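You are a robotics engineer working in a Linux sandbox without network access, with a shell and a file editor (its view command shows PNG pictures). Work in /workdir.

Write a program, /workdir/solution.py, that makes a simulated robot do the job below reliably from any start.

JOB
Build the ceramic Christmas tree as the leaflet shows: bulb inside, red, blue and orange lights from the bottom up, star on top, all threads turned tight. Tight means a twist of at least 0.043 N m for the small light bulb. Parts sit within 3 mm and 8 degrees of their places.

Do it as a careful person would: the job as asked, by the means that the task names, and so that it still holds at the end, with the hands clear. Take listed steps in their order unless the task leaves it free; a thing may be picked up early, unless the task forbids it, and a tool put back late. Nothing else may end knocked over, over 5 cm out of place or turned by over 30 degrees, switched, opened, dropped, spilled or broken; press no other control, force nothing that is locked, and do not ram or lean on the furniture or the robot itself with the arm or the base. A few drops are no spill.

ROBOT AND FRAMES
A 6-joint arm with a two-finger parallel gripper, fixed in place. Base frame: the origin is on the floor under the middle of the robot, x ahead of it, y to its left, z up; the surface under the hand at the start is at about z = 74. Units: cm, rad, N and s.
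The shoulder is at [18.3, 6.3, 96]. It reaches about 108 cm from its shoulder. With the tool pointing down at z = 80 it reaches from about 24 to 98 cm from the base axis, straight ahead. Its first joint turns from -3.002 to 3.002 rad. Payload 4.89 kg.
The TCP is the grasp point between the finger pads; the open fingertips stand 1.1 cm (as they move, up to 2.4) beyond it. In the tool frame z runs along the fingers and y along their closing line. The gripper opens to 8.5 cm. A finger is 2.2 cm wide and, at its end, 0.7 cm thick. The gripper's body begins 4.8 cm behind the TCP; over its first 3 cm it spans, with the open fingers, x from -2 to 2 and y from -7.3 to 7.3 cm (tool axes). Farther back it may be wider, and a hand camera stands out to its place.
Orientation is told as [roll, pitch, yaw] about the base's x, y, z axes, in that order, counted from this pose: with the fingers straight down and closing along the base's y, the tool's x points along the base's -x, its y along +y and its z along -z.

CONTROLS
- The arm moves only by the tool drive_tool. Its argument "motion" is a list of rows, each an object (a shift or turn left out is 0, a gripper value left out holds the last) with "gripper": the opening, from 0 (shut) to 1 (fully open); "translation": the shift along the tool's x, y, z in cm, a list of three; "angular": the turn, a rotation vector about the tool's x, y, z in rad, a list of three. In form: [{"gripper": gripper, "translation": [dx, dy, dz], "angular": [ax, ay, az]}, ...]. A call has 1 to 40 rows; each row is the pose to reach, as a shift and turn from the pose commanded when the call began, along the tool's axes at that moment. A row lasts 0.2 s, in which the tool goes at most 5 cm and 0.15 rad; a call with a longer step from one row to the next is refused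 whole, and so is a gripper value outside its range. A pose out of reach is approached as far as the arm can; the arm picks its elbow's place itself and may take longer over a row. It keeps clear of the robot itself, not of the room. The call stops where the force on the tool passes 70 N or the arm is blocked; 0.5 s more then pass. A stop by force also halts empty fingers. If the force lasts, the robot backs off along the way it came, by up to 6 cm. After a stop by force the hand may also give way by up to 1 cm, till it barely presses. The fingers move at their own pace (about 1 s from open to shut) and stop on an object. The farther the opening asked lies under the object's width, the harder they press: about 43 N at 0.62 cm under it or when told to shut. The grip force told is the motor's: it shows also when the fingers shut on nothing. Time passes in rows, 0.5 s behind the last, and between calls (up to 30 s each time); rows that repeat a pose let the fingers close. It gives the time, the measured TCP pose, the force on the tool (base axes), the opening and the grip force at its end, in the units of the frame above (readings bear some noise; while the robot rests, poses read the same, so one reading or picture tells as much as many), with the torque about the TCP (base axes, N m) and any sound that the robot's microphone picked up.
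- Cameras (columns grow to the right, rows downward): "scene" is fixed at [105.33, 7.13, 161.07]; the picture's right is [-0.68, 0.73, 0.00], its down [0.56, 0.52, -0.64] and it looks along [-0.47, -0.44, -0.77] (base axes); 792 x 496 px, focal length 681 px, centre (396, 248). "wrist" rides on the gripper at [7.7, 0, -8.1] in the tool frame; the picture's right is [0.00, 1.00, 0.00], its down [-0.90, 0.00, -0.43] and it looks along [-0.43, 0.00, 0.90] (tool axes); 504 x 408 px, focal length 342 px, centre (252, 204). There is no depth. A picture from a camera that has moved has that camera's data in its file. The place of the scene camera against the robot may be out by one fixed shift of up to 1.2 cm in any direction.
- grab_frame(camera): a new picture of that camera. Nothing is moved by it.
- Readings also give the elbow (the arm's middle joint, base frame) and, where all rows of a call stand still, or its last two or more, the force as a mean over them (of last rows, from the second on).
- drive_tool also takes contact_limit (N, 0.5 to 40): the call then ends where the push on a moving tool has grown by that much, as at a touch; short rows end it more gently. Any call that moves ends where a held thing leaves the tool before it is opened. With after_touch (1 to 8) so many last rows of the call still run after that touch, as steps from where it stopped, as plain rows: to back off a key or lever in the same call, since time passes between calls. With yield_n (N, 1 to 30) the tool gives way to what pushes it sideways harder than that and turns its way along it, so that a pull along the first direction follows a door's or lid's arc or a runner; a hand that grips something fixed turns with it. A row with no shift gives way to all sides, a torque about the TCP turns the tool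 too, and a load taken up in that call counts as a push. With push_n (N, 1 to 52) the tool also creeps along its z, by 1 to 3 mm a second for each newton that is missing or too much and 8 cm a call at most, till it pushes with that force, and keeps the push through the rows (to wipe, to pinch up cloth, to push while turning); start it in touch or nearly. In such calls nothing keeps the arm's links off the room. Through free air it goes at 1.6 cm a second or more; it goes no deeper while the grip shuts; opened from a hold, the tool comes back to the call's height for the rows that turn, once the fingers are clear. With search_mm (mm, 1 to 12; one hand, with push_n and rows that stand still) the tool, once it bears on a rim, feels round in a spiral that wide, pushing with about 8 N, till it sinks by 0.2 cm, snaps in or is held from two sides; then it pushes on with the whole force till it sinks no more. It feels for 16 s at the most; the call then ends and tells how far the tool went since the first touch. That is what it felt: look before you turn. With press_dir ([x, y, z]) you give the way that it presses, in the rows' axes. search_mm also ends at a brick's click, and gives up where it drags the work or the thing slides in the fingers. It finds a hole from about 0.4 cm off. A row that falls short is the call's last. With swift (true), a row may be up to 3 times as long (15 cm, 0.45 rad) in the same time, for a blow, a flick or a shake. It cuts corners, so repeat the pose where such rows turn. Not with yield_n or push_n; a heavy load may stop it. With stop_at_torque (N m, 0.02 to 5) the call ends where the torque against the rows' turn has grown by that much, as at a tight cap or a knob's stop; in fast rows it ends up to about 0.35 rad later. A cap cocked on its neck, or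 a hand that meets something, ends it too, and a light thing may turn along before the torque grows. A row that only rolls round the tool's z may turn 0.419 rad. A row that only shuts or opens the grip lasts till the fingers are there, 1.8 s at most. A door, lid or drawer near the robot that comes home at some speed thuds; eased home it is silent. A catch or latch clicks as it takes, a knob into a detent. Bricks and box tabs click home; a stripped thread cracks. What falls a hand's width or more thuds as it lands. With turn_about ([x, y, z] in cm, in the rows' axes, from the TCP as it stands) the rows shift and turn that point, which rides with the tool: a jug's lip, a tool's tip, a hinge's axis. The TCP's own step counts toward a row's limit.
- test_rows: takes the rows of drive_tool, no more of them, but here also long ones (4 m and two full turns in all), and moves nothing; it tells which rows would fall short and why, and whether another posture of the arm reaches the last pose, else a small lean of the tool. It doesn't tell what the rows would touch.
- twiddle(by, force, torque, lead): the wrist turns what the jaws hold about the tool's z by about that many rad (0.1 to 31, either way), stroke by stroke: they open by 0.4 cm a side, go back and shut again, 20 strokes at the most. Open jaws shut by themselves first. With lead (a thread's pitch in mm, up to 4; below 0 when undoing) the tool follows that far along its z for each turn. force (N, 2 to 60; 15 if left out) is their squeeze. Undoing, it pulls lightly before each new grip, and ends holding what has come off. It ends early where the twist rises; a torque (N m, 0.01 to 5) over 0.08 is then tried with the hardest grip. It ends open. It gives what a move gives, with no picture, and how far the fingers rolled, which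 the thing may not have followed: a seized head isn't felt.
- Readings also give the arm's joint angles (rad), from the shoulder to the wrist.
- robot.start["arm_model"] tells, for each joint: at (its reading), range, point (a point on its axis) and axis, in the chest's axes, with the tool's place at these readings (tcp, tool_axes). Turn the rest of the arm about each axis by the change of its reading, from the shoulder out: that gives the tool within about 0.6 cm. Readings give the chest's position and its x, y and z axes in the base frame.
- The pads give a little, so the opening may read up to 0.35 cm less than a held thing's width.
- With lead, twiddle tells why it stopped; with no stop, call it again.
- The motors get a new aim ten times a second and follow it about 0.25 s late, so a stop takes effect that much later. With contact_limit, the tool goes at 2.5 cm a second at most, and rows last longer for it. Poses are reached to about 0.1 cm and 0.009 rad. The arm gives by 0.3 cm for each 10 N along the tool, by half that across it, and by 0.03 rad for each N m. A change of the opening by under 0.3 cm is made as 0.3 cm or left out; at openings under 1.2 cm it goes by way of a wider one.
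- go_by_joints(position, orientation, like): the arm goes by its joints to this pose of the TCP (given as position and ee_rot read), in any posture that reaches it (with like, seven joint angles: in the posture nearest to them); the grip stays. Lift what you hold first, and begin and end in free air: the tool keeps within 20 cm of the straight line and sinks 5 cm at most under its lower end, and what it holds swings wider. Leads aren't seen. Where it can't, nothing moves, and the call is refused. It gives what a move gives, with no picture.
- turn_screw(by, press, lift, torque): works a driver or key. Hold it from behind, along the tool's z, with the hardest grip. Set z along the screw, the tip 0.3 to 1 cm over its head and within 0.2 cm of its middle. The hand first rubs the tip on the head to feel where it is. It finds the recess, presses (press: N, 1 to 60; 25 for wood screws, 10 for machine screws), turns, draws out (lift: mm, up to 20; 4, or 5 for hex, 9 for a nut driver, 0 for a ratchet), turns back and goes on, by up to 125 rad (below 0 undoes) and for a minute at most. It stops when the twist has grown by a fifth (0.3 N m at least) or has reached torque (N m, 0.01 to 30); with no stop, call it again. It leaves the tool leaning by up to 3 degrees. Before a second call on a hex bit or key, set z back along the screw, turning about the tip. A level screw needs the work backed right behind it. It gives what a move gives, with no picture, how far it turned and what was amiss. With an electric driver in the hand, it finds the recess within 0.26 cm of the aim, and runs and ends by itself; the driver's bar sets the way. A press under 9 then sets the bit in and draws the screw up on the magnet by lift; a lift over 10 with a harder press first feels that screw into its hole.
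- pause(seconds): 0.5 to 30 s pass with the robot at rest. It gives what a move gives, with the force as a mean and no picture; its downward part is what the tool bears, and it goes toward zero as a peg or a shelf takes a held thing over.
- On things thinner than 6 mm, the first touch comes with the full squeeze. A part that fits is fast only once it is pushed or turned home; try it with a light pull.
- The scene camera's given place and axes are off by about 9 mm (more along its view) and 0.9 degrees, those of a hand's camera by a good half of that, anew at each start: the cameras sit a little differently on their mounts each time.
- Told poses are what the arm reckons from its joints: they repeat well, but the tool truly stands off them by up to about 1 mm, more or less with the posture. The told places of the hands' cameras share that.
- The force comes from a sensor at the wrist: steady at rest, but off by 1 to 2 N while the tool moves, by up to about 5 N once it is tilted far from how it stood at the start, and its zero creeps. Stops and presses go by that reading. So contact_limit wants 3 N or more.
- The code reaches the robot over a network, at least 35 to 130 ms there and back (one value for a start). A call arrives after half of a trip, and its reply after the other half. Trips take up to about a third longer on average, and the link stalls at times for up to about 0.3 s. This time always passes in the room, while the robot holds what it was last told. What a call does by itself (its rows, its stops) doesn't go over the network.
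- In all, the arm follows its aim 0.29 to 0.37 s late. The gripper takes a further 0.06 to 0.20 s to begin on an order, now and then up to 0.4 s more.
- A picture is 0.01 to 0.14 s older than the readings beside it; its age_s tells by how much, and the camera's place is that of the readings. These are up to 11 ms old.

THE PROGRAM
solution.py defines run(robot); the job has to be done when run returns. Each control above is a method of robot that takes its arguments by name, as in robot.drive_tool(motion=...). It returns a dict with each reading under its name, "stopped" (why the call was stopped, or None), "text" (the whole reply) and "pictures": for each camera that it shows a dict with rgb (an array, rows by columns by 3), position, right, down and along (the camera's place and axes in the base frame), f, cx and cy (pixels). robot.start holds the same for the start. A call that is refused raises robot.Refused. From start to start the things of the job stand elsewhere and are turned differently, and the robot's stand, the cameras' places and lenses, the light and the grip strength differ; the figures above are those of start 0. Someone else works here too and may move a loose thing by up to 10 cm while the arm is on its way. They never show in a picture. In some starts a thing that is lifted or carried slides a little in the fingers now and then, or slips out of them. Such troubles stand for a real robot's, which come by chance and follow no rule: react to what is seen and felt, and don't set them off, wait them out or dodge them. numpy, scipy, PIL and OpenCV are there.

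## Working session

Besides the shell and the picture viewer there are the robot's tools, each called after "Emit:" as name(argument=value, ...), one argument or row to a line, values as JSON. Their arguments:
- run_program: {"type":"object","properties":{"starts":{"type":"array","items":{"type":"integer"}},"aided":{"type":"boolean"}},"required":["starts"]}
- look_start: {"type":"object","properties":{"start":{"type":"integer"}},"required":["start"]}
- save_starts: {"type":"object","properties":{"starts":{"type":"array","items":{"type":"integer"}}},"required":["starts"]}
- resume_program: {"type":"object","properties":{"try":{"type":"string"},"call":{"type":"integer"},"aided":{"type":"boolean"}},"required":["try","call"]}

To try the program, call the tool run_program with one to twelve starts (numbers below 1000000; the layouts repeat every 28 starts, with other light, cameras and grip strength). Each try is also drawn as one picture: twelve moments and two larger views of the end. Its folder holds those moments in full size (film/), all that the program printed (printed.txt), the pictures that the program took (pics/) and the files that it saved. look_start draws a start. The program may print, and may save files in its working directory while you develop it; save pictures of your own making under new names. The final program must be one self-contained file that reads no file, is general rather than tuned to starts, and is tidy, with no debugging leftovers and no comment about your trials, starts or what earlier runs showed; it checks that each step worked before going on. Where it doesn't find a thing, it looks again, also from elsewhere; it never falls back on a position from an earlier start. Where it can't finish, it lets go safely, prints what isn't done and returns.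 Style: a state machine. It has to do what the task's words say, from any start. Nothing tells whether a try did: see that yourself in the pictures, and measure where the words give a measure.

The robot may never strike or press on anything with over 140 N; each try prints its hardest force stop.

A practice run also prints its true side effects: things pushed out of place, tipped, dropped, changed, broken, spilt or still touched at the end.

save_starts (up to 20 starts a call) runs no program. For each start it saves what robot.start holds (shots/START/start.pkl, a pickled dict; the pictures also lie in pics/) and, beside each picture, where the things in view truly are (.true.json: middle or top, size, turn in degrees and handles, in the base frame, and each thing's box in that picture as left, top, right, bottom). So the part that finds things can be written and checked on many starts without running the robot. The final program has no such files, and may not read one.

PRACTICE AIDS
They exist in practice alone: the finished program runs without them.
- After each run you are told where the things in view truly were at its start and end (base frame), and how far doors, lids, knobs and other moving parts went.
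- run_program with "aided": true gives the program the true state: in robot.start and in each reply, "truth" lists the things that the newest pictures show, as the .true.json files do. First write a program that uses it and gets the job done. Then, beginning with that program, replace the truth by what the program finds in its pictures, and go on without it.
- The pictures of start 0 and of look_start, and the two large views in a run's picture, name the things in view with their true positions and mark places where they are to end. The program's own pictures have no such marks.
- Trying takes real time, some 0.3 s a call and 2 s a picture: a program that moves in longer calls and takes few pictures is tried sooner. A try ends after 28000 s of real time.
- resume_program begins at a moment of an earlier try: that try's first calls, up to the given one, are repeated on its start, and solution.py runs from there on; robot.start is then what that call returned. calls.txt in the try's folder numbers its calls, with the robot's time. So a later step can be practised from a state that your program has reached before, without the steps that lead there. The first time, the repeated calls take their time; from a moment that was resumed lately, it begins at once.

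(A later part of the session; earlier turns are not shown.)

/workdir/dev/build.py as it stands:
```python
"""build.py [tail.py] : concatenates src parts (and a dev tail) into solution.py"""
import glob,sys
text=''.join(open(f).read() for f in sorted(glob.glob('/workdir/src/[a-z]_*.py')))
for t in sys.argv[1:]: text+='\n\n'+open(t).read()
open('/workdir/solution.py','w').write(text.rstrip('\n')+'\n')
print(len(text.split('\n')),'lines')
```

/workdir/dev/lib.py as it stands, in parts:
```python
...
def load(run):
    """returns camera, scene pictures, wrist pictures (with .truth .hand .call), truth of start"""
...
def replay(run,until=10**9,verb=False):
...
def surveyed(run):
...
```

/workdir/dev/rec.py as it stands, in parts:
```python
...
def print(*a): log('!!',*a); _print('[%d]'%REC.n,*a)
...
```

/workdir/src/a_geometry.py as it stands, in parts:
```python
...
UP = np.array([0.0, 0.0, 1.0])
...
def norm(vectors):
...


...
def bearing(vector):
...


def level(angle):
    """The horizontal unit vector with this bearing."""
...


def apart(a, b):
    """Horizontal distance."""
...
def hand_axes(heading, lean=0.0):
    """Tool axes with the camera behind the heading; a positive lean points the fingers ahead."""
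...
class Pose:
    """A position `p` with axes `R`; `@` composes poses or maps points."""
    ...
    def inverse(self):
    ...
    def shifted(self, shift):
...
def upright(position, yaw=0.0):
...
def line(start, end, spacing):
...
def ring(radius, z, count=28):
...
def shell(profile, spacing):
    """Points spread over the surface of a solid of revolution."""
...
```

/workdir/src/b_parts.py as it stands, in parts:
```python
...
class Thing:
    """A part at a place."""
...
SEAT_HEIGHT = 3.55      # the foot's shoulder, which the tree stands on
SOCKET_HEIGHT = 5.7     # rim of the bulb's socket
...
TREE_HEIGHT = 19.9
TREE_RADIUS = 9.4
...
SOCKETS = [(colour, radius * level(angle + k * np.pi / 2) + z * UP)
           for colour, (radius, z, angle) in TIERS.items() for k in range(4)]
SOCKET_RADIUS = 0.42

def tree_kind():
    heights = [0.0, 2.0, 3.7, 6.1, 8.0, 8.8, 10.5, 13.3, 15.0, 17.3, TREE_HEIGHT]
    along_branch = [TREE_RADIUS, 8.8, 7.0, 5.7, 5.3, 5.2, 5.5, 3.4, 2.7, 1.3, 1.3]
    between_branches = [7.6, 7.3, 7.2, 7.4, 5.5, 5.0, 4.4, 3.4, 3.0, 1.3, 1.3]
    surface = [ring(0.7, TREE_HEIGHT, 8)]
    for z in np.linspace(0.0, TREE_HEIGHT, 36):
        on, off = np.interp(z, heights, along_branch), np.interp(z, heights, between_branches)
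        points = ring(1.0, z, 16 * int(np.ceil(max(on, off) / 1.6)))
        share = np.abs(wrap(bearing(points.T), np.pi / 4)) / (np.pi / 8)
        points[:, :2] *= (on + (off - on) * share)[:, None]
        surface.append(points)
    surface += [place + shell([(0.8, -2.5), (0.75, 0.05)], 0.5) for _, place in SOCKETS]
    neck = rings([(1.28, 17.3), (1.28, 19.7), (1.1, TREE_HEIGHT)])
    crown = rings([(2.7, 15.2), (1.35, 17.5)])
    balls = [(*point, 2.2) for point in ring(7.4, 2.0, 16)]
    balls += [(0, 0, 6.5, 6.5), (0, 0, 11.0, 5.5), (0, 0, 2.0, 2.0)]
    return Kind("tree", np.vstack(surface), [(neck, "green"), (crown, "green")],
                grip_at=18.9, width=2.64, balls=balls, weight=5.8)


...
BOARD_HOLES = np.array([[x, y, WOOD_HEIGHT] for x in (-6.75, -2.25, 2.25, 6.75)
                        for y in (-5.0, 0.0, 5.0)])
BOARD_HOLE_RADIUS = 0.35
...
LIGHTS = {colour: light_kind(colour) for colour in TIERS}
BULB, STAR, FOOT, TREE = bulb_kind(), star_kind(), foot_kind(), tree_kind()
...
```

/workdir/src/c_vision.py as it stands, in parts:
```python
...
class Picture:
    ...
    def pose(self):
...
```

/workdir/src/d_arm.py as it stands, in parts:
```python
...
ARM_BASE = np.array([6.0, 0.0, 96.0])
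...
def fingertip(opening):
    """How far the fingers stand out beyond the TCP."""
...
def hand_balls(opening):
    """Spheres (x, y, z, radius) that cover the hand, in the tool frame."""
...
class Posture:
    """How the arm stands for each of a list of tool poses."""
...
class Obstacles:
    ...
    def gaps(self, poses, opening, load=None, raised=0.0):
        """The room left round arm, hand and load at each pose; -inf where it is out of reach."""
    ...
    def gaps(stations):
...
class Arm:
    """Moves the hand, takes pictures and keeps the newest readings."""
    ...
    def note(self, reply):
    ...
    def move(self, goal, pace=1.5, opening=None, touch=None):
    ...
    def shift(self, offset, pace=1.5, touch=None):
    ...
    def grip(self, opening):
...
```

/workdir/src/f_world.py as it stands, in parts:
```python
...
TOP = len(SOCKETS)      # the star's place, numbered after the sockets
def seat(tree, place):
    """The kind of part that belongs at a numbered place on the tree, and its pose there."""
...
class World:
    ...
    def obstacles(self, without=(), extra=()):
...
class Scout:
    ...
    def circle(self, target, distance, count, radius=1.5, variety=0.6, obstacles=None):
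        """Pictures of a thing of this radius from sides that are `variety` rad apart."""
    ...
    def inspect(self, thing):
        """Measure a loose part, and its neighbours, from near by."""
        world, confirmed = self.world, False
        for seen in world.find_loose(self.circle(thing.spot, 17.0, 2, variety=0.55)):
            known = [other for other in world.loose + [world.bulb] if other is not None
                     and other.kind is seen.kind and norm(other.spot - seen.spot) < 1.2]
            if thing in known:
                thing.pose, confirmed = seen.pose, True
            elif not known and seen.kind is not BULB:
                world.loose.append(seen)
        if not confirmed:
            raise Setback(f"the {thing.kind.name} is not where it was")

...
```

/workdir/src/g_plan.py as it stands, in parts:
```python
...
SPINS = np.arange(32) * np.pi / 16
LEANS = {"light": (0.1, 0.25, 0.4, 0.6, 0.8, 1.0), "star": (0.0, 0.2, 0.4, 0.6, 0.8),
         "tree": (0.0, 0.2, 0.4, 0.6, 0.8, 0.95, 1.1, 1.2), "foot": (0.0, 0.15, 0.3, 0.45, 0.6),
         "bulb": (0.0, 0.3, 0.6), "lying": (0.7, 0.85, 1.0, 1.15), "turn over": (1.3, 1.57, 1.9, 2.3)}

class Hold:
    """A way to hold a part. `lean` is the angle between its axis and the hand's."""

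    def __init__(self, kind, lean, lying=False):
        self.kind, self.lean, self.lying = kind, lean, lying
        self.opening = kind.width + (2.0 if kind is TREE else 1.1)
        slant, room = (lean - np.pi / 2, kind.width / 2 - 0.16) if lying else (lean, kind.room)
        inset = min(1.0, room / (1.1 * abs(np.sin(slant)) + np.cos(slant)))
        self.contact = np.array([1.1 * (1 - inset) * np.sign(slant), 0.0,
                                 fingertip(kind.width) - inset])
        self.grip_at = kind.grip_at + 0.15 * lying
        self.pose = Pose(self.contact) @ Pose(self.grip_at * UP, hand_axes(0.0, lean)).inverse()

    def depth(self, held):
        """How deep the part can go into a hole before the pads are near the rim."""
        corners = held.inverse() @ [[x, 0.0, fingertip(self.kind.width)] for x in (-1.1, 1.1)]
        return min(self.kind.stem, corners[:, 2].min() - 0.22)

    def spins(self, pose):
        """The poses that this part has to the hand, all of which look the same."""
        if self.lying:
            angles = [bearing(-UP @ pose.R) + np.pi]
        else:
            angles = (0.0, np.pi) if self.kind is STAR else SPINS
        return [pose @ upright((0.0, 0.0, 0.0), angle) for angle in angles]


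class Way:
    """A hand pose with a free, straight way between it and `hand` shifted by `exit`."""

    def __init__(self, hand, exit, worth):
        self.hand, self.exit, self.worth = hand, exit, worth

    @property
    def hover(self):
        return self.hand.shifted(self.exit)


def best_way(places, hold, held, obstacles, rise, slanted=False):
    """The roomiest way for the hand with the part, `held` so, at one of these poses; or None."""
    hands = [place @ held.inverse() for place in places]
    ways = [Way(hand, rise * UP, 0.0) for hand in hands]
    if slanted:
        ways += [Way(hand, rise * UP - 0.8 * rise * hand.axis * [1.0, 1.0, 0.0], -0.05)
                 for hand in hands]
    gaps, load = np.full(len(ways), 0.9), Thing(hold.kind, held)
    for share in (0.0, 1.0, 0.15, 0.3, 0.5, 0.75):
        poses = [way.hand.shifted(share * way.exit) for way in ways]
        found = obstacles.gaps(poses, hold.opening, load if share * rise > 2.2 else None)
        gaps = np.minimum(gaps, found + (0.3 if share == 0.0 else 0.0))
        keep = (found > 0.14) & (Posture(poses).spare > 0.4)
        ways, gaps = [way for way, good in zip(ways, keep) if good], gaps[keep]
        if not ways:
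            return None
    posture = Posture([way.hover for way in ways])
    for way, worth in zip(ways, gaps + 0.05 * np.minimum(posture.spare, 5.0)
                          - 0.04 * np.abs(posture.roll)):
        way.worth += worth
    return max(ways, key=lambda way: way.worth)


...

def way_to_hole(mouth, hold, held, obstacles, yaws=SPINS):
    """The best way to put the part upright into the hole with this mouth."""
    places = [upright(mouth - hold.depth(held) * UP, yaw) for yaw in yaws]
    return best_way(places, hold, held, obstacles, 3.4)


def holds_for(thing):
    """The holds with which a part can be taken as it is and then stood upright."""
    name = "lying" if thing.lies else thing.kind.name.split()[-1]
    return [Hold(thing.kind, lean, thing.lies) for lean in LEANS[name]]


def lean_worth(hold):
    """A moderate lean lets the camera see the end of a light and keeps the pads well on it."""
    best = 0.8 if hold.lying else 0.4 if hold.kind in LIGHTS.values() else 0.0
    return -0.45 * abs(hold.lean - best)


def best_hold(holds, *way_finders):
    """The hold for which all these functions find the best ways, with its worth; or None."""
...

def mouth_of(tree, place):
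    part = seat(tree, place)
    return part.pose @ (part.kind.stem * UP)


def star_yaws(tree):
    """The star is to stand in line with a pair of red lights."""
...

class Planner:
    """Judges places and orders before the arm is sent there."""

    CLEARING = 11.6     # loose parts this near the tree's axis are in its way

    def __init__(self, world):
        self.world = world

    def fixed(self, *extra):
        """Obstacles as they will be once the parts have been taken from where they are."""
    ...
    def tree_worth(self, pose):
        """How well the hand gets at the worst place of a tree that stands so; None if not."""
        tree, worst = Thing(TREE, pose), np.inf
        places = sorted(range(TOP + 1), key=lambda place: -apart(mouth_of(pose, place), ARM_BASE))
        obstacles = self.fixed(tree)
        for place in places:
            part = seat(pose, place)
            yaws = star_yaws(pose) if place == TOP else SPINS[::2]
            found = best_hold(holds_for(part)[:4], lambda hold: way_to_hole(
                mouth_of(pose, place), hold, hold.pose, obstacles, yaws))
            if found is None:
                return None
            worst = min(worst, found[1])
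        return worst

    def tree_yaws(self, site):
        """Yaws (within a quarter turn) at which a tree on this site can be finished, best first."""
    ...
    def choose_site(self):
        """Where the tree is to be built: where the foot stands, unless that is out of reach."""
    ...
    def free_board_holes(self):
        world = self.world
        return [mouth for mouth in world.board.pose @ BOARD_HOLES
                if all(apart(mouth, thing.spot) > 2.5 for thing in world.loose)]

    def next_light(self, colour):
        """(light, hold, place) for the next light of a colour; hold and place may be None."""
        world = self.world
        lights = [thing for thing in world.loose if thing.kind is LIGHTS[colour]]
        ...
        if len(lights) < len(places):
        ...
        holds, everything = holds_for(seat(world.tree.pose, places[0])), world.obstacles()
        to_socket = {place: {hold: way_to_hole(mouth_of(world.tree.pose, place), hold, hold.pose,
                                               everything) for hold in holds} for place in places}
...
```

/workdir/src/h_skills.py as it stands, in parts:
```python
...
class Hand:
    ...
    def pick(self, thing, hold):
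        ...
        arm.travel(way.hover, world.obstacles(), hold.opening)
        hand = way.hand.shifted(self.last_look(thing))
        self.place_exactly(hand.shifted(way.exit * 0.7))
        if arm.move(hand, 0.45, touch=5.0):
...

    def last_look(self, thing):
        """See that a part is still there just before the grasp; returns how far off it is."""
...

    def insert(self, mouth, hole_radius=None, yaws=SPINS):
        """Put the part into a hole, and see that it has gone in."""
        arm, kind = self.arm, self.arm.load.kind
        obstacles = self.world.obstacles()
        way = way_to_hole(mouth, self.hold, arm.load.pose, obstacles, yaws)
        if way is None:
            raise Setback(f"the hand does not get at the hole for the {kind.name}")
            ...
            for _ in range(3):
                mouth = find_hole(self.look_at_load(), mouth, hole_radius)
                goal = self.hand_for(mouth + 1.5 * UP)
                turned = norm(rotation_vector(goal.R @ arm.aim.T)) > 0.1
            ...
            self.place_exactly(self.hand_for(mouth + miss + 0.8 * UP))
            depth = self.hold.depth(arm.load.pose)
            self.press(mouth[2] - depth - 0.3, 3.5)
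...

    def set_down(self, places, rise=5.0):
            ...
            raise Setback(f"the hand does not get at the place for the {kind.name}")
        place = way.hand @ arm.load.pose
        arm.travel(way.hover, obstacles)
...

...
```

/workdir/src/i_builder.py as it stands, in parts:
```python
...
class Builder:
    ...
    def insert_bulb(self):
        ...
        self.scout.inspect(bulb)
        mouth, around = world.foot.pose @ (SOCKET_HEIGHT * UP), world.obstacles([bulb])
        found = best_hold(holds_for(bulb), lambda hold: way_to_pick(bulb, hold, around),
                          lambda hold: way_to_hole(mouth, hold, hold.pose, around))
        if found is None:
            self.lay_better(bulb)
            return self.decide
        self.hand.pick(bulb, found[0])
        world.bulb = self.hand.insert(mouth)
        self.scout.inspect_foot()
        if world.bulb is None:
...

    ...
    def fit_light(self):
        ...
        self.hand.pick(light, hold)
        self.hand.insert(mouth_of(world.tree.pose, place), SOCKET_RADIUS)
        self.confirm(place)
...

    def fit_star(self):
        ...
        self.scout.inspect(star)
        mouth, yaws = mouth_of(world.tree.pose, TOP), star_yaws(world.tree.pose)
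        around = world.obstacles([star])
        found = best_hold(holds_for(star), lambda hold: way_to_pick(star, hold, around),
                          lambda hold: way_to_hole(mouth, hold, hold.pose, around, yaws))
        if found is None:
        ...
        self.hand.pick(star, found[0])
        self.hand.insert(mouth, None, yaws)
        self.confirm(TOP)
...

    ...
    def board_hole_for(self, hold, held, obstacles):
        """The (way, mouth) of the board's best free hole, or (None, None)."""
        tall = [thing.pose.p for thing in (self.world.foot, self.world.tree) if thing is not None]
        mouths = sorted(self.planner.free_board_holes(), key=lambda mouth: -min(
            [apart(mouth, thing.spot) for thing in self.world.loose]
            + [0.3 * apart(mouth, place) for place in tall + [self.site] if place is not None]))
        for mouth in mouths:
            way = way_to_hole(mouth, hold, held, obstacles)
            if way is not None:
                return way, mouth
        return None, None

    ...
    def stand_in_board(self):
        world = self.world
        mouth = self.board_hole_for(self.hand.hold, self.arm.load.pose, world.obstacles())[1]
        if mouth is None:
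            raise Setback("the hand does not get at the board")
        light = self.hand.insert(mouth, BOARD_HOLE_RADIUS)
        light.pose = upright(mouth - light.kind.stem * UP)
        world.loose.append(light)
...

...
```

View /tmp/a.png

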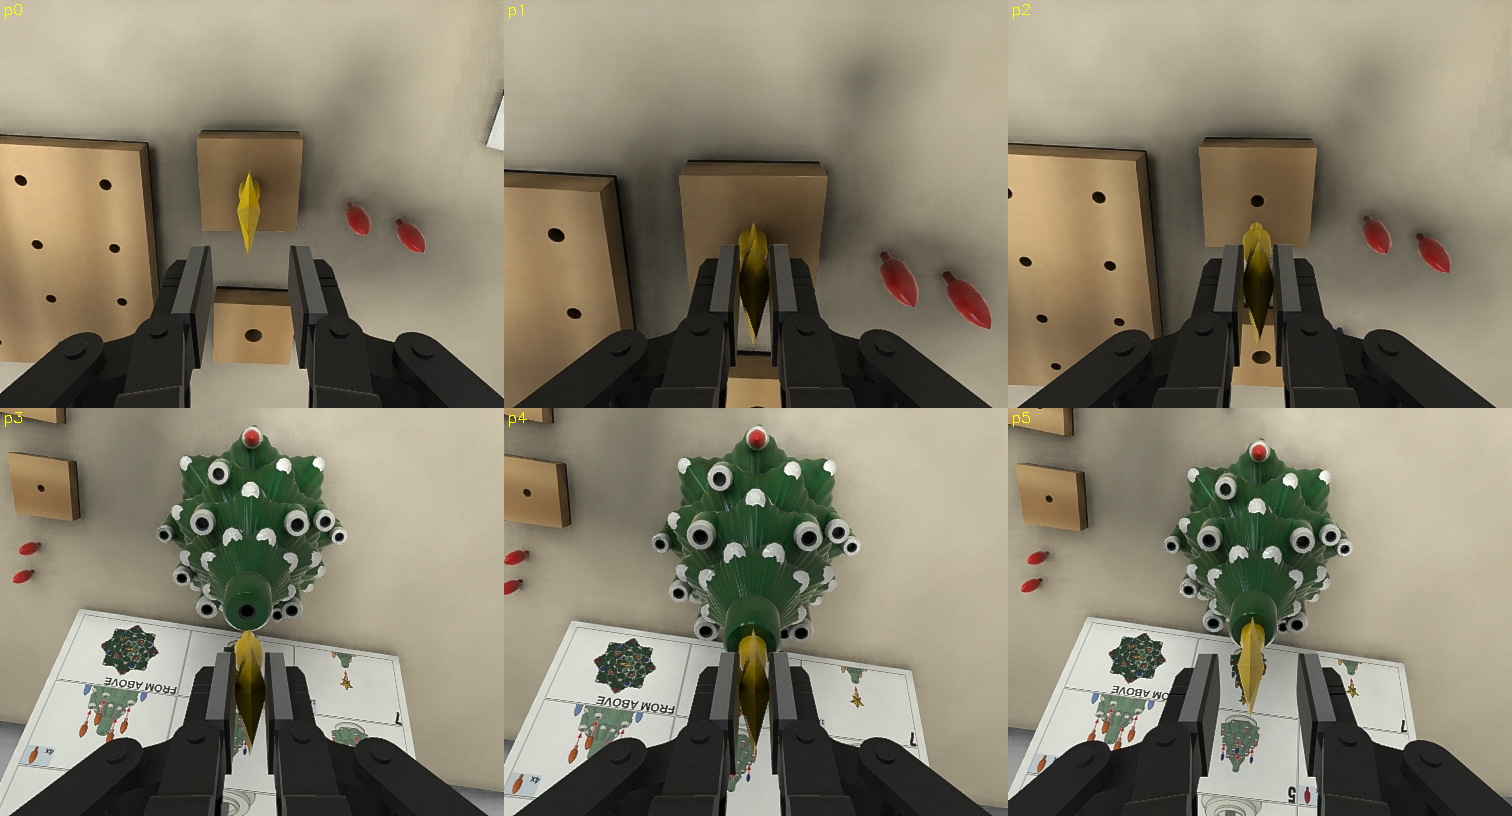

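```bash
cd /workdir; tail -3 runs/008_start12/calls.txt | cut -c1-150; head -3 runs/009_start12/calls.txt | cut -c1-200; cat > dev/x_probe.py <<'EOF'
def run(robot):
    np.set_printoptions(precision=2,suppress=True,linewidth=170)
    arm=Arm(robot); arm.note(robot.pause(seconds=.5))
    arm.shift(np.array([-4,0,10.]))
    def tree():
        t=[t for t in robot.grab_frame(camera='scene')['truth'] if t['name']=='ceramic tree'][0]
        return t
    t=tree(); print(t['centre'],t['yaw'],t['foot_top_z'])
    C=np.array([*t['centre'][:2],77.55]); yaw=np.radians(t['yaw'])
    arm.grip(0.0)
    for deg,radii in ((157.5,np.arange(9.2,1.9,-.6)),(135,np.arange(9.2,5.5,-.6)),(180,np.arange(6.8,1.9,-.6)),(225,np.arange(9.2,5.5,-.9))):
        b=yaw+np.radians(deg); R=hand_axes(b+np.pi,0.3); corner=np.array([-1.1,0,2.4]); out=[]
        def at(r,z): return Pose(C+r*level(b)+z*UP-R@corner,R)
        arm.move(at(10,22),3)
        for r in radii:
            top=np.interp(r,[1.3,3.3,5.3,7.3,9.4],[17.5,14,9.5,5,.5])+2.8
            arm.move(at(r+3,top),2); arm.move(at(r,top),1)
            hit=arm.move(at(r,-1.0),0.2,touch=3.0); q=arm.pose@corner-C
            out.append('%.1f:%.1f%s'%(np.hypot(*q[:2]),q[2],'' if hit else 'x'))
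            arm.shift(level(b)*.7+1.5*UP)
        arm.move(at(10,22),3); t=tree(); print(deg,' '.join(out),t['centre'],t['yaw'],t['tilt'])
EOF
python dev/build.py dev/x_probe.py
```

```text
92 195.4 s grab_frame
93 195.6 s grab_frame
94 195.7 s grab_frame
1 3.1 s drive_tool
2 4.7 s pause
3 6.3 s pause
2206 lines
```

Emit:
resume_program(
  try="008_start12",
  call=94,
  aided=true,
)

```text
start 12: the program ran to its end; ended at 581 s after 152 calls; force stops 0; side effects: none; picture: runs/013_start12/film.png
truly, at the start (base frame, cm): ceramic tree foot middle [82.7, -6.3, 76.8], turned -62.0 degrees; ceramic tree middle [66.2, 20.7, 83.9], turned 11.0 degrees; red peg light middle [92.5, -24.2, 75.9], turned -175.0 degrees; red peg light middle [88.9, -23.1, 75.9], turned -98.0 degrees; red peg light middle [54.8, -23.8, 75.9], turned 176.0 degrees; red peg light middle [74.5, 5.9, 75.9], turned -31.0 degrees; blue peg light middle [57.8, -15.5, 75.9], turned 49.0 degrees; blue peg light middle [88.7, -32.4, 75.9], turned 118.0 degrees; blue peg light middle [69.7, -4.4, 75.9], turned 125.0 degrees; blue peg light middle [61.8, 4.9, 75.9], turned 96.0 degrees; orange peg light middle [51.9, -35.8, 75.9], turned 75.0 degrees; orange peg light middle [66.8, -8.2, 75.9], turned 117.0 degrees; orange peg light middle [52.5, -27.2, 75.9], turned -128.0 degrees; orange peg light middle [60.7, -4.6, 75.9], turned -164.0 degrees; tree star middle [82.1, -21.4, 78.1], turned -87.0 degrees; small light bulb middle [75.5, -46.8, 75.1], turned -118.0 degrees
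truly, at the end (base frame, cm): ceramic tree foot middle [81.6, 0.8, 76.8], turned -64.0 degrees; ceramic tree middle [81.9, 0.8, 87.6], turned 10.0 degrees; red peg light middle [92.5, -24.2, 75.9], turned -175.0 degrees; red peg light middle [88.9, -23.1, 75.9], turned -98.0 degrees; red peg light middle [73.6, -0.6, 82.0], turned -174.0 degrees; red peg light middle [74.7, 6.0, 75.9], turned -33.0 degrees; blue peg light middle [57.8, -15.5, 75.9], turned 49.0 degrees; blue peg light middle [88.7, -32.4, 75.9], turned 118.0 degrees; blue peg light middle [69.7, -4.4, 75.9], turned 125.0 degrees; blue peg light middle [61.8, 4.9, 75.9], turned 96.0 degrees; orange peg light middle [51.9, -35.8, 75.9], turned 75.0 degrees; orange peg light middle [66.8, -8.2, 75.9], turned 117.0 degrees; orange peg light middle [52.5, -27.2, 75.9], turned -128.0 degrees; orange peg light middle [60.7, -4.6, 75.9], turned -164.0 degrees; tree star middle [82.1, -21.4, 78.1], turned -87.0 degrees; star holder middle [82.1, -21.4, 75.0], turned -87.0 degrees
[81.7, 0.8, 87.6] 11.0 [77.5, 97.7]
157.5 9.1:-1.0x 8.6:-1.0x 7.9:-1.0x 7.4:1.2 6.8:6.3 6.2:6.9 5.6:7.7 5.0:8.2 4.4:8.9 3.8:12.0 3.1:13.0 2.6:15.3 2.0:16.1 [81.9, 0.8, 87.6] 10.0 1
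135 9.2:1.0 8.6:1.6 8.1:2.1 7.4:2.8 6.8:3.4 6.2:4.0 5.5:6.6 [81.9, 0.7, 87.6] 10.0 1
180 6.8:6.8 6.2:7.0 5.6:6.4 5.0:10.8 4.4:11.4 3.8:12.1 3.2:12.8 2.6:14.5 2.1:15.5 [81.9, 0.7, 87.6] 10.0 1
225 9.2:1.0 8.3:1.9 7.5:2.7 6.5:3.7 5.6:6.6 [81.9, 0.8, 87.6] 10.0 1
```

```bash
cd /workdir
python - <<'EOF'
import re
p='src/b_parts.py'; s=open(p).read()
a=s.index('def tree_kind():'); b=s.index('    surface += [place + shell')
s=s[:a]+'''def tree_kind():
    """Four cones of eight branches each, every other one turned by half a branch."""
    surface = [shell([(1.3, 16.4), (1.3, TREE_HEIGHT), (0.6, TREE_HEIGHT)], 0.45)]
    for tier, (radius, low, high) in enumerate([(TREE_RADIUS, 0.0, 5.2), (7.35, 4.8, 10.0),
                                                (5.4, 9.5, 14.4), (3.2, 14.0, 16.8)]):
        for z in line([low], [high], 0.4)[:, 0]:
            corners = ring(radius - max(z - low - 0.9, 0.0) / 1.08, z, 16)
            corners[1 - tier % 2::2, :2] *= 0.79
            surface += [line(a, b, 0.45)[1:] for a, b in zip(corners, np.roll(corners, 1, 0))]
'''+s[b:]
open(p,'w').write(s)

p='src/g_plan.py'; s=open(p).read()
a=s.index('class Hold:'); b=s.index('    def spins(self, pose):')
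s=s[:a]+'''class Hold:
    """A way to hold a part. `lean` is the angle between its axis and the hand's.

    The part sits so far out on the pads that they reach no lower than it has room for. A light
    may instead be held at the pads' `front` edge, which keeps the fingers off the branches.
    """

    def __init__(self, kind, lean, lying=False, front=False):
        self.kind, self.lean, self.lying, self.front = kind, lean, lying, front
        self.opening = kind.width + (2.0 if kind is TREE else 1.0)
        slant, room = (lean - np.pi / 2, kind.width / 2 - 0.16) if lying else (lean, kind.room)
        inset = min(1.0, room / (1.1 * abs(np.sin(slant)) + np.cos(slant)))
        across = 1.1 * (1 - inset) * np.sign(slant)
        if front:
            across, inset = 0.5 * lean - 0.5, 0.55
        self.contact = np.array([across, 0.0, fingertip(kind.width) - inset])
        self.grip_at = kind.grip_at + 0.15 * lying
        self.pose = Pose(self.contact) @ Pose(self.grip_at * UP, hand_axes(0.0, lean)).inverse()

    def depth(self, held, hole):
        """How deep the part can go into a hole before the pads are near its rim."""
        tip = fingertip(self.kind.width)
        edge = held.inverse() @ line([-1.1, 0.0, tip], [1.1, 0.0, tip], 0.1)
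        return np.min(edge[norm(edge[:, :2]) < hole.rim, 2] - 0.2, initial=self.kind.stem)

'''+s[b:]
s=s.replace('''class Way:''','''class Hole:
    """`radius` is None where it can't be seen as a dark dot; the pads keep off its `rim`."""

    def __init__(self, mouth, radius=None, rim=3.0, yaws=SPINS):
        self.mouth, self.radius, self.rim, self.yaws = mouth, radius, rim, yaws


class Way:''')
s=s.replace('''def way_to_hole(mouth, hold, held, obstacles, yaws=SPINS):
    """The best way to put the part upright into the hole with this mouth."""
    places = [upright(mouth - hold.depth(held) * UP, yaw) for yaw in yaws]
''','''def way_to_hole(hole, hold, held, obstacles):
    """The best way to put the part upright into a hole."""
    places = [upright(hole.mouth - hold.depth(held, hole) * UP, yaw) for yaw in hole.yaws]
''')
s=s.replace('''    return [Hold(thing.kind, lean, thing.lies) for lean in LEANS[name]]
''','''    return [Hold(thing.kind, lean, thing.lies, front) for front in (True, False)
            for lean in LEANS[name] if name == "light" or not front]
''')
a=s.index('def mouth_of(tree, place):'); b=s.index('class Planner:')
s=s[:a]+'''def hole_of(tree, place):
    """The hole at a numbered place of the tree. The star stands in line with two red lights."""
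    if place == TOP:
        return Hole(tree @ (TREE_HEIGHT * UP), yaws=tree.yaw + np.arange(4) * np.pi / 2)
    mouth = tree @ SOCKETS[place][1]
    return Hole(mouth, SOCKET_RADIUS, 0.5, bearing(tree.p - mouth) + SPINS)


'''+s[b:]
open(p,'w').write(s)
EOF
cd dev; cat > p2.py <<'EOF'
from lib import *
pose=upright((60,-45,77.5),0.3); tree=Thing(TREE,pose); print(len(TREE.surface))
pts=cKDTree(tree.surface)
for place in (0,4,8):
    part=seat(pose,place); print('place',place); hole=hole_of(pose,place)
    for h in holds_for(part):
        out=[]
        for yaw in bearing(part.pose.p-pose.p)+np.pi+np.r_[-16,-12,-8,-4,-2,-1,0,1,2,4]*np.pi/16:
            g=[]
            for up in (0,.5,1,2,3.4):
                hand=upright(hole.mouth+(up-h.depth(h.pose,hole))*UP,yaw)@h.pose.inverse()
                B=hand_balls(round(h.opening,1)); g.append(pts.query(hand@B[:,:3])[0]-B[:,3])
            g=np.min(g,0); out.append((g.min(),g.argmin()))
        k=int(np.argmax([o[0] for o in out]))
        print(h.lean,int(h.front),'d %.2f %.2f'%(h.depth(h.pose,hole),h.depth(h.pose,Hole(hole.mouth))),np.array([o[0] for o in out]),B[out[k][1]][:3])
EOF
python p2.py
```

```text
5273
place 0
0.1 1 d 1.15 1.15 [-1.91 -1.66 -1.86 -0.26  0.36  0.66  0.33 -0.11 -0.51 -0.71] [-0.58  2.    1.17]
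0.25 1 d 1.15 1.05 [-2.08 -2.14 -1.96 -0.08  0.39  0.61  0.62  0.41 -0.04 -0.91] [0.   1.5  2.04]
0.4 1 d 1.15 0.90 [-3.68 -2.23 -2.17 -0.06  0.42  0.59  0.6   0.59  0.42 -0.76] [0.   1.5  2.04]
0.6 1 d 0.99 0.76 [-3.85 -2.25 -1.2  -0.04  0.47  0.57  0.58  0.57  0.47 -0.05] [0.77 1.5  2.04]
0.8 1 d 0.71 0.71 [-4.09 -2.32 -1.16  0.05  0.49  0.64  0.62  0.64  0.49  0.05] [0.77 1.5  2.04]
1.0 1 d 0.73 0.73 [-4.2  -2.14 -1.07  0.12  0.49  0.57  0.58  0.57  0.49  0.1 ] [0.77 1.5  2.04]
0.1 0 d 1.15 1.15 [-1.97 -1.52 -1.7  -1.02 -0.26 -0.04 -0.48 -0.77 -0.97 -1.02] [-0.58  2.    1.17]
0.25 0 d 1.15 1.15 [-1.99 -1.75 -1.68 -0.37 -0.2   0.01  0.09 -0.33 -0.61 -0.68] [-1.1  -2.35 -2.23]
0.4 0 d 1.15 1.15 [-2.96 -2.27 -1.96 -0.32 -0.13  0.09  0.26  0.09 -0.16 -0.7 ] [-0.77  1.5   2.04]
0.6 0 d 1.15 1.15 [-4.37 -2.23 -1.28 -0.23  0.05  0.17  0.32  0.17  0.05 -0.52] [-0.77 -1.5   2.04]
0.8 0 d 1.15 1.15 [-4.01 -2.2  -1.13 -0.06  0.17  0.29  0.48  0.29  0.17 -0.06] [-0.77 -1.5   2.04]
1.0 0 d 1.15 1.15 [-4.26 -2.28 -1.13  0.02  0.29  0.42  0.63  0.42  0.29  0.02] [-0.77 -1.5   2.04]
place 4
0.1 1 d 1.15 1.15 [-0.81 -1.17 -1.67 -0.41 -0.07  0.25  0.29 -0.13 -0.5  -0.59] [-1.1  -2.35 -2.23]
0.25 1 d 1.15 1.05 [-1.72 -1.9  -1.13 -0.37 -0.04  0.28  0.6   0.28 -0.05 -0.67] [-0.77 -1.5   2.04]
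0.4 1 d 1.15 0.90 [-2.76 -2.13 -1.06 -0.34 -0.01  0.29  0.53  0.29 -0.01 -0.46] [-0.77 -1.5   2.04]
0.6 1 d 0.99 0.76 [-3.82 -2.22 -1.01 -0.3   0.06  0.23  0.45  0.23  0.04 -0.43] [-0.77 -1.5   2.04]
0.8 1 d 0.71 0.71 [-2.54 -1.71 -1.13 -0.18  0.07  0.23  0.44  0.22  0.03 -0.34] [-0.77 -1.5   2.04]
1.0 1 d 0.73 0.73 [-2.21 -1.81 -1.07 -0.11  0.17  0.32  0.51  0.22  0.03 -0.24] [-0.77 -1.5   2.04]
0.1 0 d 1.15 1.15 [-1.5  -1.06 -2.11 -0.65 -0.43 -0.37 -0.35 -0.66 -0.58 -0.71] [-1.1  -2.35 -2.23]
0.25 0 d 1.15 1.15 [-1.12 -1.14 -1.26 -0.43 -0.42 -0.32 -0.16 -0.32 -0.49 -0.5 ] [-0.77 -1.5   2.04]
0.4 0 d 1.15 1.15 [-2.42 -2.21 -1.18 -0.48 -0.4  -0.32 -0.16 -0.32 -0.4  -0.49] [-0.77  1.5   2.04]
0.6 0 d 1.15 1.15 [-3.56 -2.23 -0.99 -0.34 -0.28 -0.27 -0.11 -0.28 -0.31 -0.54] [-0.77  1.5   2.04]
0.8 0 d 1.15 1.15 [-2.95 -2.   -0.93 -0.24 -0.08 -0.06  0.08 -0.16 -0.11 -0.41] [-0.77 -1.5   2.04]
1.0 0 d 1.15 1.15 [-2.21 -1.96 -1.11 -0.2   0.02  0.17  0.26 -0.03 -0.08 -0.48] [-0.77 -1.5   2.04]
place 8
0.1 1 d 1.15 1.15 [-0.08 -1.12 -0.95 -0.35  0.12  0.4   0.67  0.4   0.12 -0.35] [0.   1.5  2.04]
0.25 1 d 1.15 1.05 [-0.26 -1.07 -1.05 -0.33  0.03  0.31  0.61  0.31  0.03 -0.33] [0.   1.5  2.04]
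0.4 1 d 1.15 0.90 [-0.69 -1.18 -1.13 -0.31 -0.04  0.23  0.54  0.23 -0.04 -0.31] [-0.77  1.5   2.04]
0.6 1 d 0.99 0.76 [-0.79 -1.09 -0.6  -0.23 -0.07  0.17  0.48  0.17 -0.07 -0.23] [-0.77  1.5   2.04]
0.8 1 d 0.71 0.71 [-1.11 -1.06 -0.47 -0.17 -0.    0.22  0.5   0.22 -0.   -0.17] [-0.77  1.5   2.04]
1.0 1 d 0.73 0.73 [-0.76 -1.12 -0.42 -0.12  0.05  0.31  0.57  0.31  0.05 -0.12] [0.77 1.5  2.04]
0.1 0 d 1.15 1.15 [ 0.58 -0.4  -1.12 -0.48 -0.28 -0.38 -0.03 -0.38 -0.28 -0.48] [0.77 1.5  2.04]
0.25 0 d 1.15 1.15 [ 0.34 -0.9  -1.07 -0.37 -0.24 -0.33 -0.08 -0.33 -0.24 -0.37] [ 1.1  -1.65 -4.74]
0.4 0 d 1.15 1.15 [-0.36 -1.02 -1.08 -0.39 -0.29 -0.35 -0.05 -0.35 -0.29 -0.39] [-0.77 -1.5   2.04]
0.6 0 d 1.15 1.15 [-0.79 -1.02 -1.07 -0.51 -0.22 -0.28 -0.02 -0.28 -0.22 -0.51] [-0.77  1.5   2.04]
0.8 0 d 1.15 1.15 [-1.32 -1.1  -0.41 -0.35 -0.24 -0.14  0.2  -0.14 -0.24 -0.35] [-0.77  1.5   2.04]
1.0 0 d 1.15 1.15 [-0.82 -1.16 -0.41 -0.19 -0.11  0.08  0.39  0.08 -0.11 -0.19] [-0.77  1.5   2.04]
```

```bash
cd /workdir; python - <<'EOF'
def sub(p,*pairs):
    s=open(p).read()
    for a,b in pairs:
        assert s.count(a)==1,(p,a,s.count(a))
        s=s.replace(a,b)
    open(p,'w').write(s)
open('dev/ed.py','w').write('''def sub(p,*pairs):
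    p='/workdir/src/'+p; s=open(p).read()
    for a,b in pairs:
        assert s.count(a)==1,(p,a,s.count(a))
        s=s.replace(a,b)
    open(p,'w').write(s)
def between(p,a,b,new):
    p='/workdir/src/'+p; s=open(p).read(); assert s.count(a)==1,(a,s.count(a))
    i=s.index(a); j=s.index(b,i+1) if b else len(s); open(p,'w').write(s[:i]+new+s[j:])
''')
sub('src/g_plan.py',
('''LEANS = {"light": (0.1, 0.25, 0.4, 0.6, 0.8, 1.0), "star"''','''FRONT_LEANS = (0.12, 0.25, 0.4, 0.6)
LEANS = {"light": (0.4, 0.6, 0.8, 1.0), "star"'''),
('''    return [Hold(thing.kind, lean, thing.lies, front) for front in (True, False)
            for lean in LEANS[name] if name == "light" or not front]
''','''    holds = [Hold(thing.kind, lean, front=True) for lean in FRONT_LEANS if name == "light"]
    return holds + [Hold(thing.kind, lean, thing.lies) for lean in LEANS[name]]
'''),
('bearing(tree.p - mouth) + SPINS)','bearing(tree.p - mouth) + np.linspace(-0.3, 0.3, 7))'),
('''    def __init__(self, hand, exit, worth):
        self.hand, self.exit, self.worth = hand, exit, worth
''','''    def __init__(self, place, hand, exit, worth):
        self.place, self.hand, self.exit, self.worth = place, hand, exit, worth
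'''),
('''    hands = [place @ held.inverse() for place in places]
    ways = [Way(hand, rise * UP, 0.0) for hand in hands]
    if slanted:
        ways += [Way(hand, rise * UP - 0.8 * rise * hand.axis * [1.0, 1.0, 0.0], -0.05)
                 for hand in hands]
''','''    ways = [Way(place, place @ held.inverse(), rise * UP, 0.0) for place in places]
    if slanted:
        ways += [Way(way.place, way.hand, rise * (UP - 0.8 * way.hand.axis * [1, 1, 0]), -0.05)
                 for way in ways]
'''),
('0.4 if hold.kind in LIGHTS.values()','0.3 if hold.kind in LIGHTS.values()'),
('''        places = sorted(range(TOP + 1), key=lambda place: -apart(mouth_of(pose, place), ARM_BASE))
''','''        places = sorted(range(TOP + 1), key=lambda place: -apart(seat(pose, place).spot, ARM_BASE))
'''),
('''            part = seat(pose, place)
            yaws = star_yaws(pose) if place == TOP else SPINS[::2]
            found = best_hold(holds_for(part)[:4], lambda hold: way_to_hole(
                mouth_of(pose, place), hold, hold.pose, obstacles, yaws))
''','''            found = best_hold(holds_for(seat(pose, place))[:4], lambda hold: way_to_hole(
                hole_of(pose, place), hold, hold.pose, obstacles))
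'''),
('''        return [mouth for mouth in world.board.pose @ BOARD_HOLES
''','''        return [Hole(mouth, BOARD_HOLE_RADIUS) for mouth in world.board.pose @ BOARD_HOLES
'''),
('way_to_hole(mouth_of(world.tree.pose, place), hold, hold.pose,','way_to_hole(hole_of(world.tree.pose, place), hold, hold.pose,'),
)
sub('src/h_skills.py',
('''        hand = way.hand.shifted(self.last_look(thing))
''','''        if kind is not TREE:
            thing.pose = way.place
        hand = way.hand.shifted(self.last_look(thing))
'''),
('def insert(self, mouth, hole_radius=None, yaws=SPINS):','def insert(self, hole):'),
('''        obstacles = self.world.obstacles()
        way = way_to_hole(mouth, self.hold, arm.load.pose, obstacles, yaws)
''','''        obstacles, mouth = self.world.obstacles(), hole.mouth
        way = way_to_hole(hole, self.hold, arm.load.pose, obstacles)
'''),
('mouth, hole_radius)\n','mouth, hole.radius)\n'),
('self.hold.depth(arm.load.pose)','self.hold.depth(arm.load.pose, hole)'),
('place = way.hand @ arm.load.pose','place = way.place'),
)
sub('src/i_builder.py',
('''        mouth, around = world.foot.pose @ (SOCKET_HEIGHT * UP), world.obstacles([bulb])
''','''        hole, around = Hole(world.foot.pose @ (SOCKET_HEIGHT * UP)), world.obstacles([bulb])
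'''),
('''way_to_hole(mouth, hold, hold.pose, around))
        if found is None:
            self.lay_better''','''way_to_hole(hole, hold, hold.pose, around))
        if found is None:
            self.lay_better'''),
('self.hand.insert(mouth)\n','self.hand.insert(hole)\n'),
('self.hand.insert(mouth_of(world.tree.pose, place), SOCKET_RADIUS)','self.hand.insert(hole_of(world.tree.pose, place))'),
('''        mouth, yaws = mouth_of(world.tree.pose, TOP), star_yaws(world.tree.pose)
        around = world.obstacles([star])
''','''        hole, around = hole_of(world.tree.pose, TOP), world.obstacles([star])
'''),
('way_to_hole(mouth, hold, hold.pose, around, yaws))','way_to_hole(hole, hold, hold.pose, around))'),
('self.hand.insert(mouth, None, yaws)','self.hand.insert(hole)'),
('''        """The (way, mouth) of the board's best free hole, or (None, None)."""''','''        """The (way, hole) of the board's best free hole, or (None, None)."""'''),
('''        mouths = sorted(self.planner.free_board_holes(), key=lambda mouth: -min(
            [apart(mouth, thing.spot) for thing in self.world.loose]
            + [0.3 * apart(mouth, place) for place in tall + [self.site] if place is not None]))
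        for mouth in mouths:
            way = way_to_hole(mouth, hold, held, obstacles)
            if way is not None:
                return way, mouth
''','''        holes = sorted(self.planner.free_board_holes(), key=lambda hole: -min(
            [apart(hole.mouth, thing.spot) for thing in self.world.loose]
            + [0.3 * apart(hole.mouth, spot) for spot in tall + [self.site] if spot is not None]))
        for hole in holes:
            way = way_to_hole(hole, hold, held, obstacles)
            if way is not None:
                return way, hole
'''),
('''        mouth = self.board_hole_for(self.hand.hold, self.arm.load.pose, world.obstacles())[1]
        if mouth is None:''','''        hole = self.board_hole_for(self.hand.hold, self.arm.load.pose, world.obstacles())[1]
        if hole is None:'''),
('''        light = self.hand.insert(mouth, BOARD_HOLE_RADIUS)
        light.pose = upright(mouth - light.kind.stem * UP)''','''        light = self.hand.insert(hole)
        light.pose = upright(hole.mouth - light.kind.stem * UP)'''),
)
EOF
grep -n "mouth_of\|star_yaws" src/*.py; cd dev; cat > p1.py <<'EOF'
from lib import *
b,r=surveyed('012_start2')
w=b.world; P=b.planner
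site=w.foot.pose.p
t=time.time(); print(P.tree_yaws(site),time.time()-t)
t=time.time(); print(P.choose_site(),time.time()-t)
EOF
python p1.py
```

```text
[] 0.08650708198547363
[ 62.25 -50.    73.9 ] 11.40572214126587
```

```bash
cd /workdir/dev; cat > p1.py <<'EOF'
from lib import *
b,r=surveyed('012_start2')
w=b.world; P=b.planner
site=w.foot.pose.p
for yaw in (0,.5,1.):
  pose=upright(site+SEAT_HEIGHT*UP,yaw); obs=P.fixed(Thing(TREE,pose))
  for place in range(12):
    part=seat(pose,place); out=[]; hole=hole_of(pose,place)
    for h in holds_for(part)[:4]:
        way=way_to_hole(hole,h,h.pose,obs)
        out.append(np.nan if way is None else way.worth)
    if np.isnan(out).all():
        h=holds_for(part)[0]; hands=[upright(hole.mouth-1.15*UP,y)@h.pose.inverse() for y in hole.yaws]; ps=Posture(hands)
        print(yaw,place,'r %.1f'%apart(hole.mouth,ARM_BASE),ps.spare[3],ps.roll[3],obs.gaps(hands,2.3))
EOF
python p1.py
```

```text
0 7 r 86.0 0.757079276754709 -2.868661596055308 [0.07 0.25 0.44 0.38 -inf -inf -inf]
0 11 r 84.7 -1.7353266272382784 3.0656884418158854 [0.24 -inf -inf -inf -inf 0.39 0.24]
0.5 3 r 88.1 -0.5371528210993972 -2.967606410753888 [-inf -inf -inf -inf -inf -inf -inf]
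0.5 7 r 86.6 -0.3361551330624857 2.972410342204166 [-inf -inf -inf -inf -inf -inf -inf]
1.0 3 r 88.6 -1.1371978627753236 2.8829951665003373 [-inf -inf -inf -inf -inf -inf -inf]
1.0 7 r 85.9 1.015156985155599 2.5253280684067327 [ 0.07  0.25  0.44  0.38  0.16 -0.06 -0.26]
```

```bash
cd /workdir; python dev/build.py dev/rec.py
```

```text
2221 lines
```

Emit:
run_program(
  starts=[2],
  aided=true,
)

```text
start 2: the program ran to its end; ended at 555 s after 269 calls; force stops 0; side effects: none; picture: runs/014_start2/film.png
truly, at the start (base frame, cm): ceramic tree foot middle [67.4, -51.9, 76.8], turned 24.0 degrees; ceramic tree middle [94.4, -48.7, 83.9], turned 167.0 degrees; red peg light middle [55.8, -36.0, 75.9], turned -8.0 degrees; red peg light middle [63.6, -34.9, 75.9], turned 44.0 degrees; red peg light middle [47.0, -51.0, 76.7], turned -146.0 degrees; red peg light middle [36.3, -29.9, 75.9], turned -142.0 degrees; blue peg light middle [29.4, -57.0, 75.9], turned -166.0 degrees; blue peg light middle [56.8, -65.1, 75.9], turned -16.0 degrees; blue peg light middle [80.6, -47.5, 75.9], turned 61.0 degrees; blue peg light middle [28.1, -45.9, 75.9], turned 169.0 degrees; orange peg light middle [44.9, -60.5, 75.9], turned 113.0 degrees; orange peg light middle [25.3, -40.0, 75.9], turned -27.0 degrees; orange peg light middle [30.0, -27.3, 75.9], turned 107.0 degrees; orange peg light middle [61.9, -27.2, 75.9], turned -148.0 degrees; tree star middle [51.2, -60.1, 78.1], turned -176.0 degrees; small light bulb middle [47.4, -29.4, 75.1], turned 145.0 degrees
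truly, at the end (base frame, cm): ceramic tree foot middle [62.3, -50.6, 76.8], turned 23.0 degrees; ceramic tree middle [94.4, -48.7, 83.9], turned 167.0 degrees; red peg light middle [55.8, -36.0, 75.9], turned -8.0 degrees; red peg light middle [63.6, -34.9, 75.9], turned 44.0 degrees; red peg light middle [47.0, -51.0, 76.7], turned -146.0 degrees; red peg light middle [36.3, -29.9, 75.9], turned -142.0 degrees; blue peg light middle [29.4, -57.0, 75.9], turned -166.0 degrees; blue peg light middle [56.8, -65.1, 75.9], turned -16.0 degrees; blue peg light middle [80.6, -47.5, 75.9], turned 61.0 degrees; blue peg light middle [28.1, -45.9, 75.9], turned 169.0 degrees; orange peg light middle [44.9, -60.5, 75.9], turned 113.0 degrees; orange peg light middle [25.3, -40.0, 75.9], turned -27.0 degrees; orange peg light middle [30.0, -27.3, 75.9], turned 107.0 degrees; orange peg light middle [61.9, -27.2, 75.9], turned -148.0 degrees; tree star middle [51.2, -60.1, 78.1], turned -176.0 degrees; small light bulb middle [47.4, -29.4, 75.1], turned 145.0 degrees
[71] insert_bulb: no place to look from
[105] insert_bulb: no place to look from
[138] insert_bulb: no place to look from
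[172] insert_bulb: no place to look from
[205] insert_bulb: no place to look from
[238] insert_bulb: no place to look from
[268] insert_bulb: no place to look from
[269] Not done: screwing in the bulb, setting the tree on its foot, fitting a red light, fitting a red light, fitting a red light, fitting a red light, fitting a blue light, fitting a blue light, fitting a blue light, fitting a blue light, fitting a orange light, fitting a orange light, fitting a orange light, fitting a orange light, fitting a star.
cpu 66 calls 269
```

```bash
cd /workdir; ls runs/014_start2; head -12 runs/014_start2/log.txt; cd dev; python - <<'EOF'
from ed import *
sub('f_world.py',('self.circle(thing.spot, 17.0, 2, variety=0.55)','self.circle(thing.spot, 17.0, 2, radius=3.2, variety=0.55)'))
EOF
cd ..; python dev/build.py dev/rec.py
```

```text
calls.txt
film
film.png
log.pkl
log.txt
pics
printed.txt
solution.py
[0] STATE survey
[47] STATE decide
[47] site [ 62.25 -50.5   73.88] foot [ 67.38 -51.87  73.89]
[47] STATE move_foot
[61] set_down foot [ 0.01 -0.03  0.02] tilt 0.00 F [-0.7  0.5 -4.7]
[71] STATE decide
[71] STATE insert_bulb
[71] !! insert_bulb: no place to look from
[71] STATE recover
[71] STATE survey
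[105] STATE decide
[105] STATE insert_bulb
2221 lines
```

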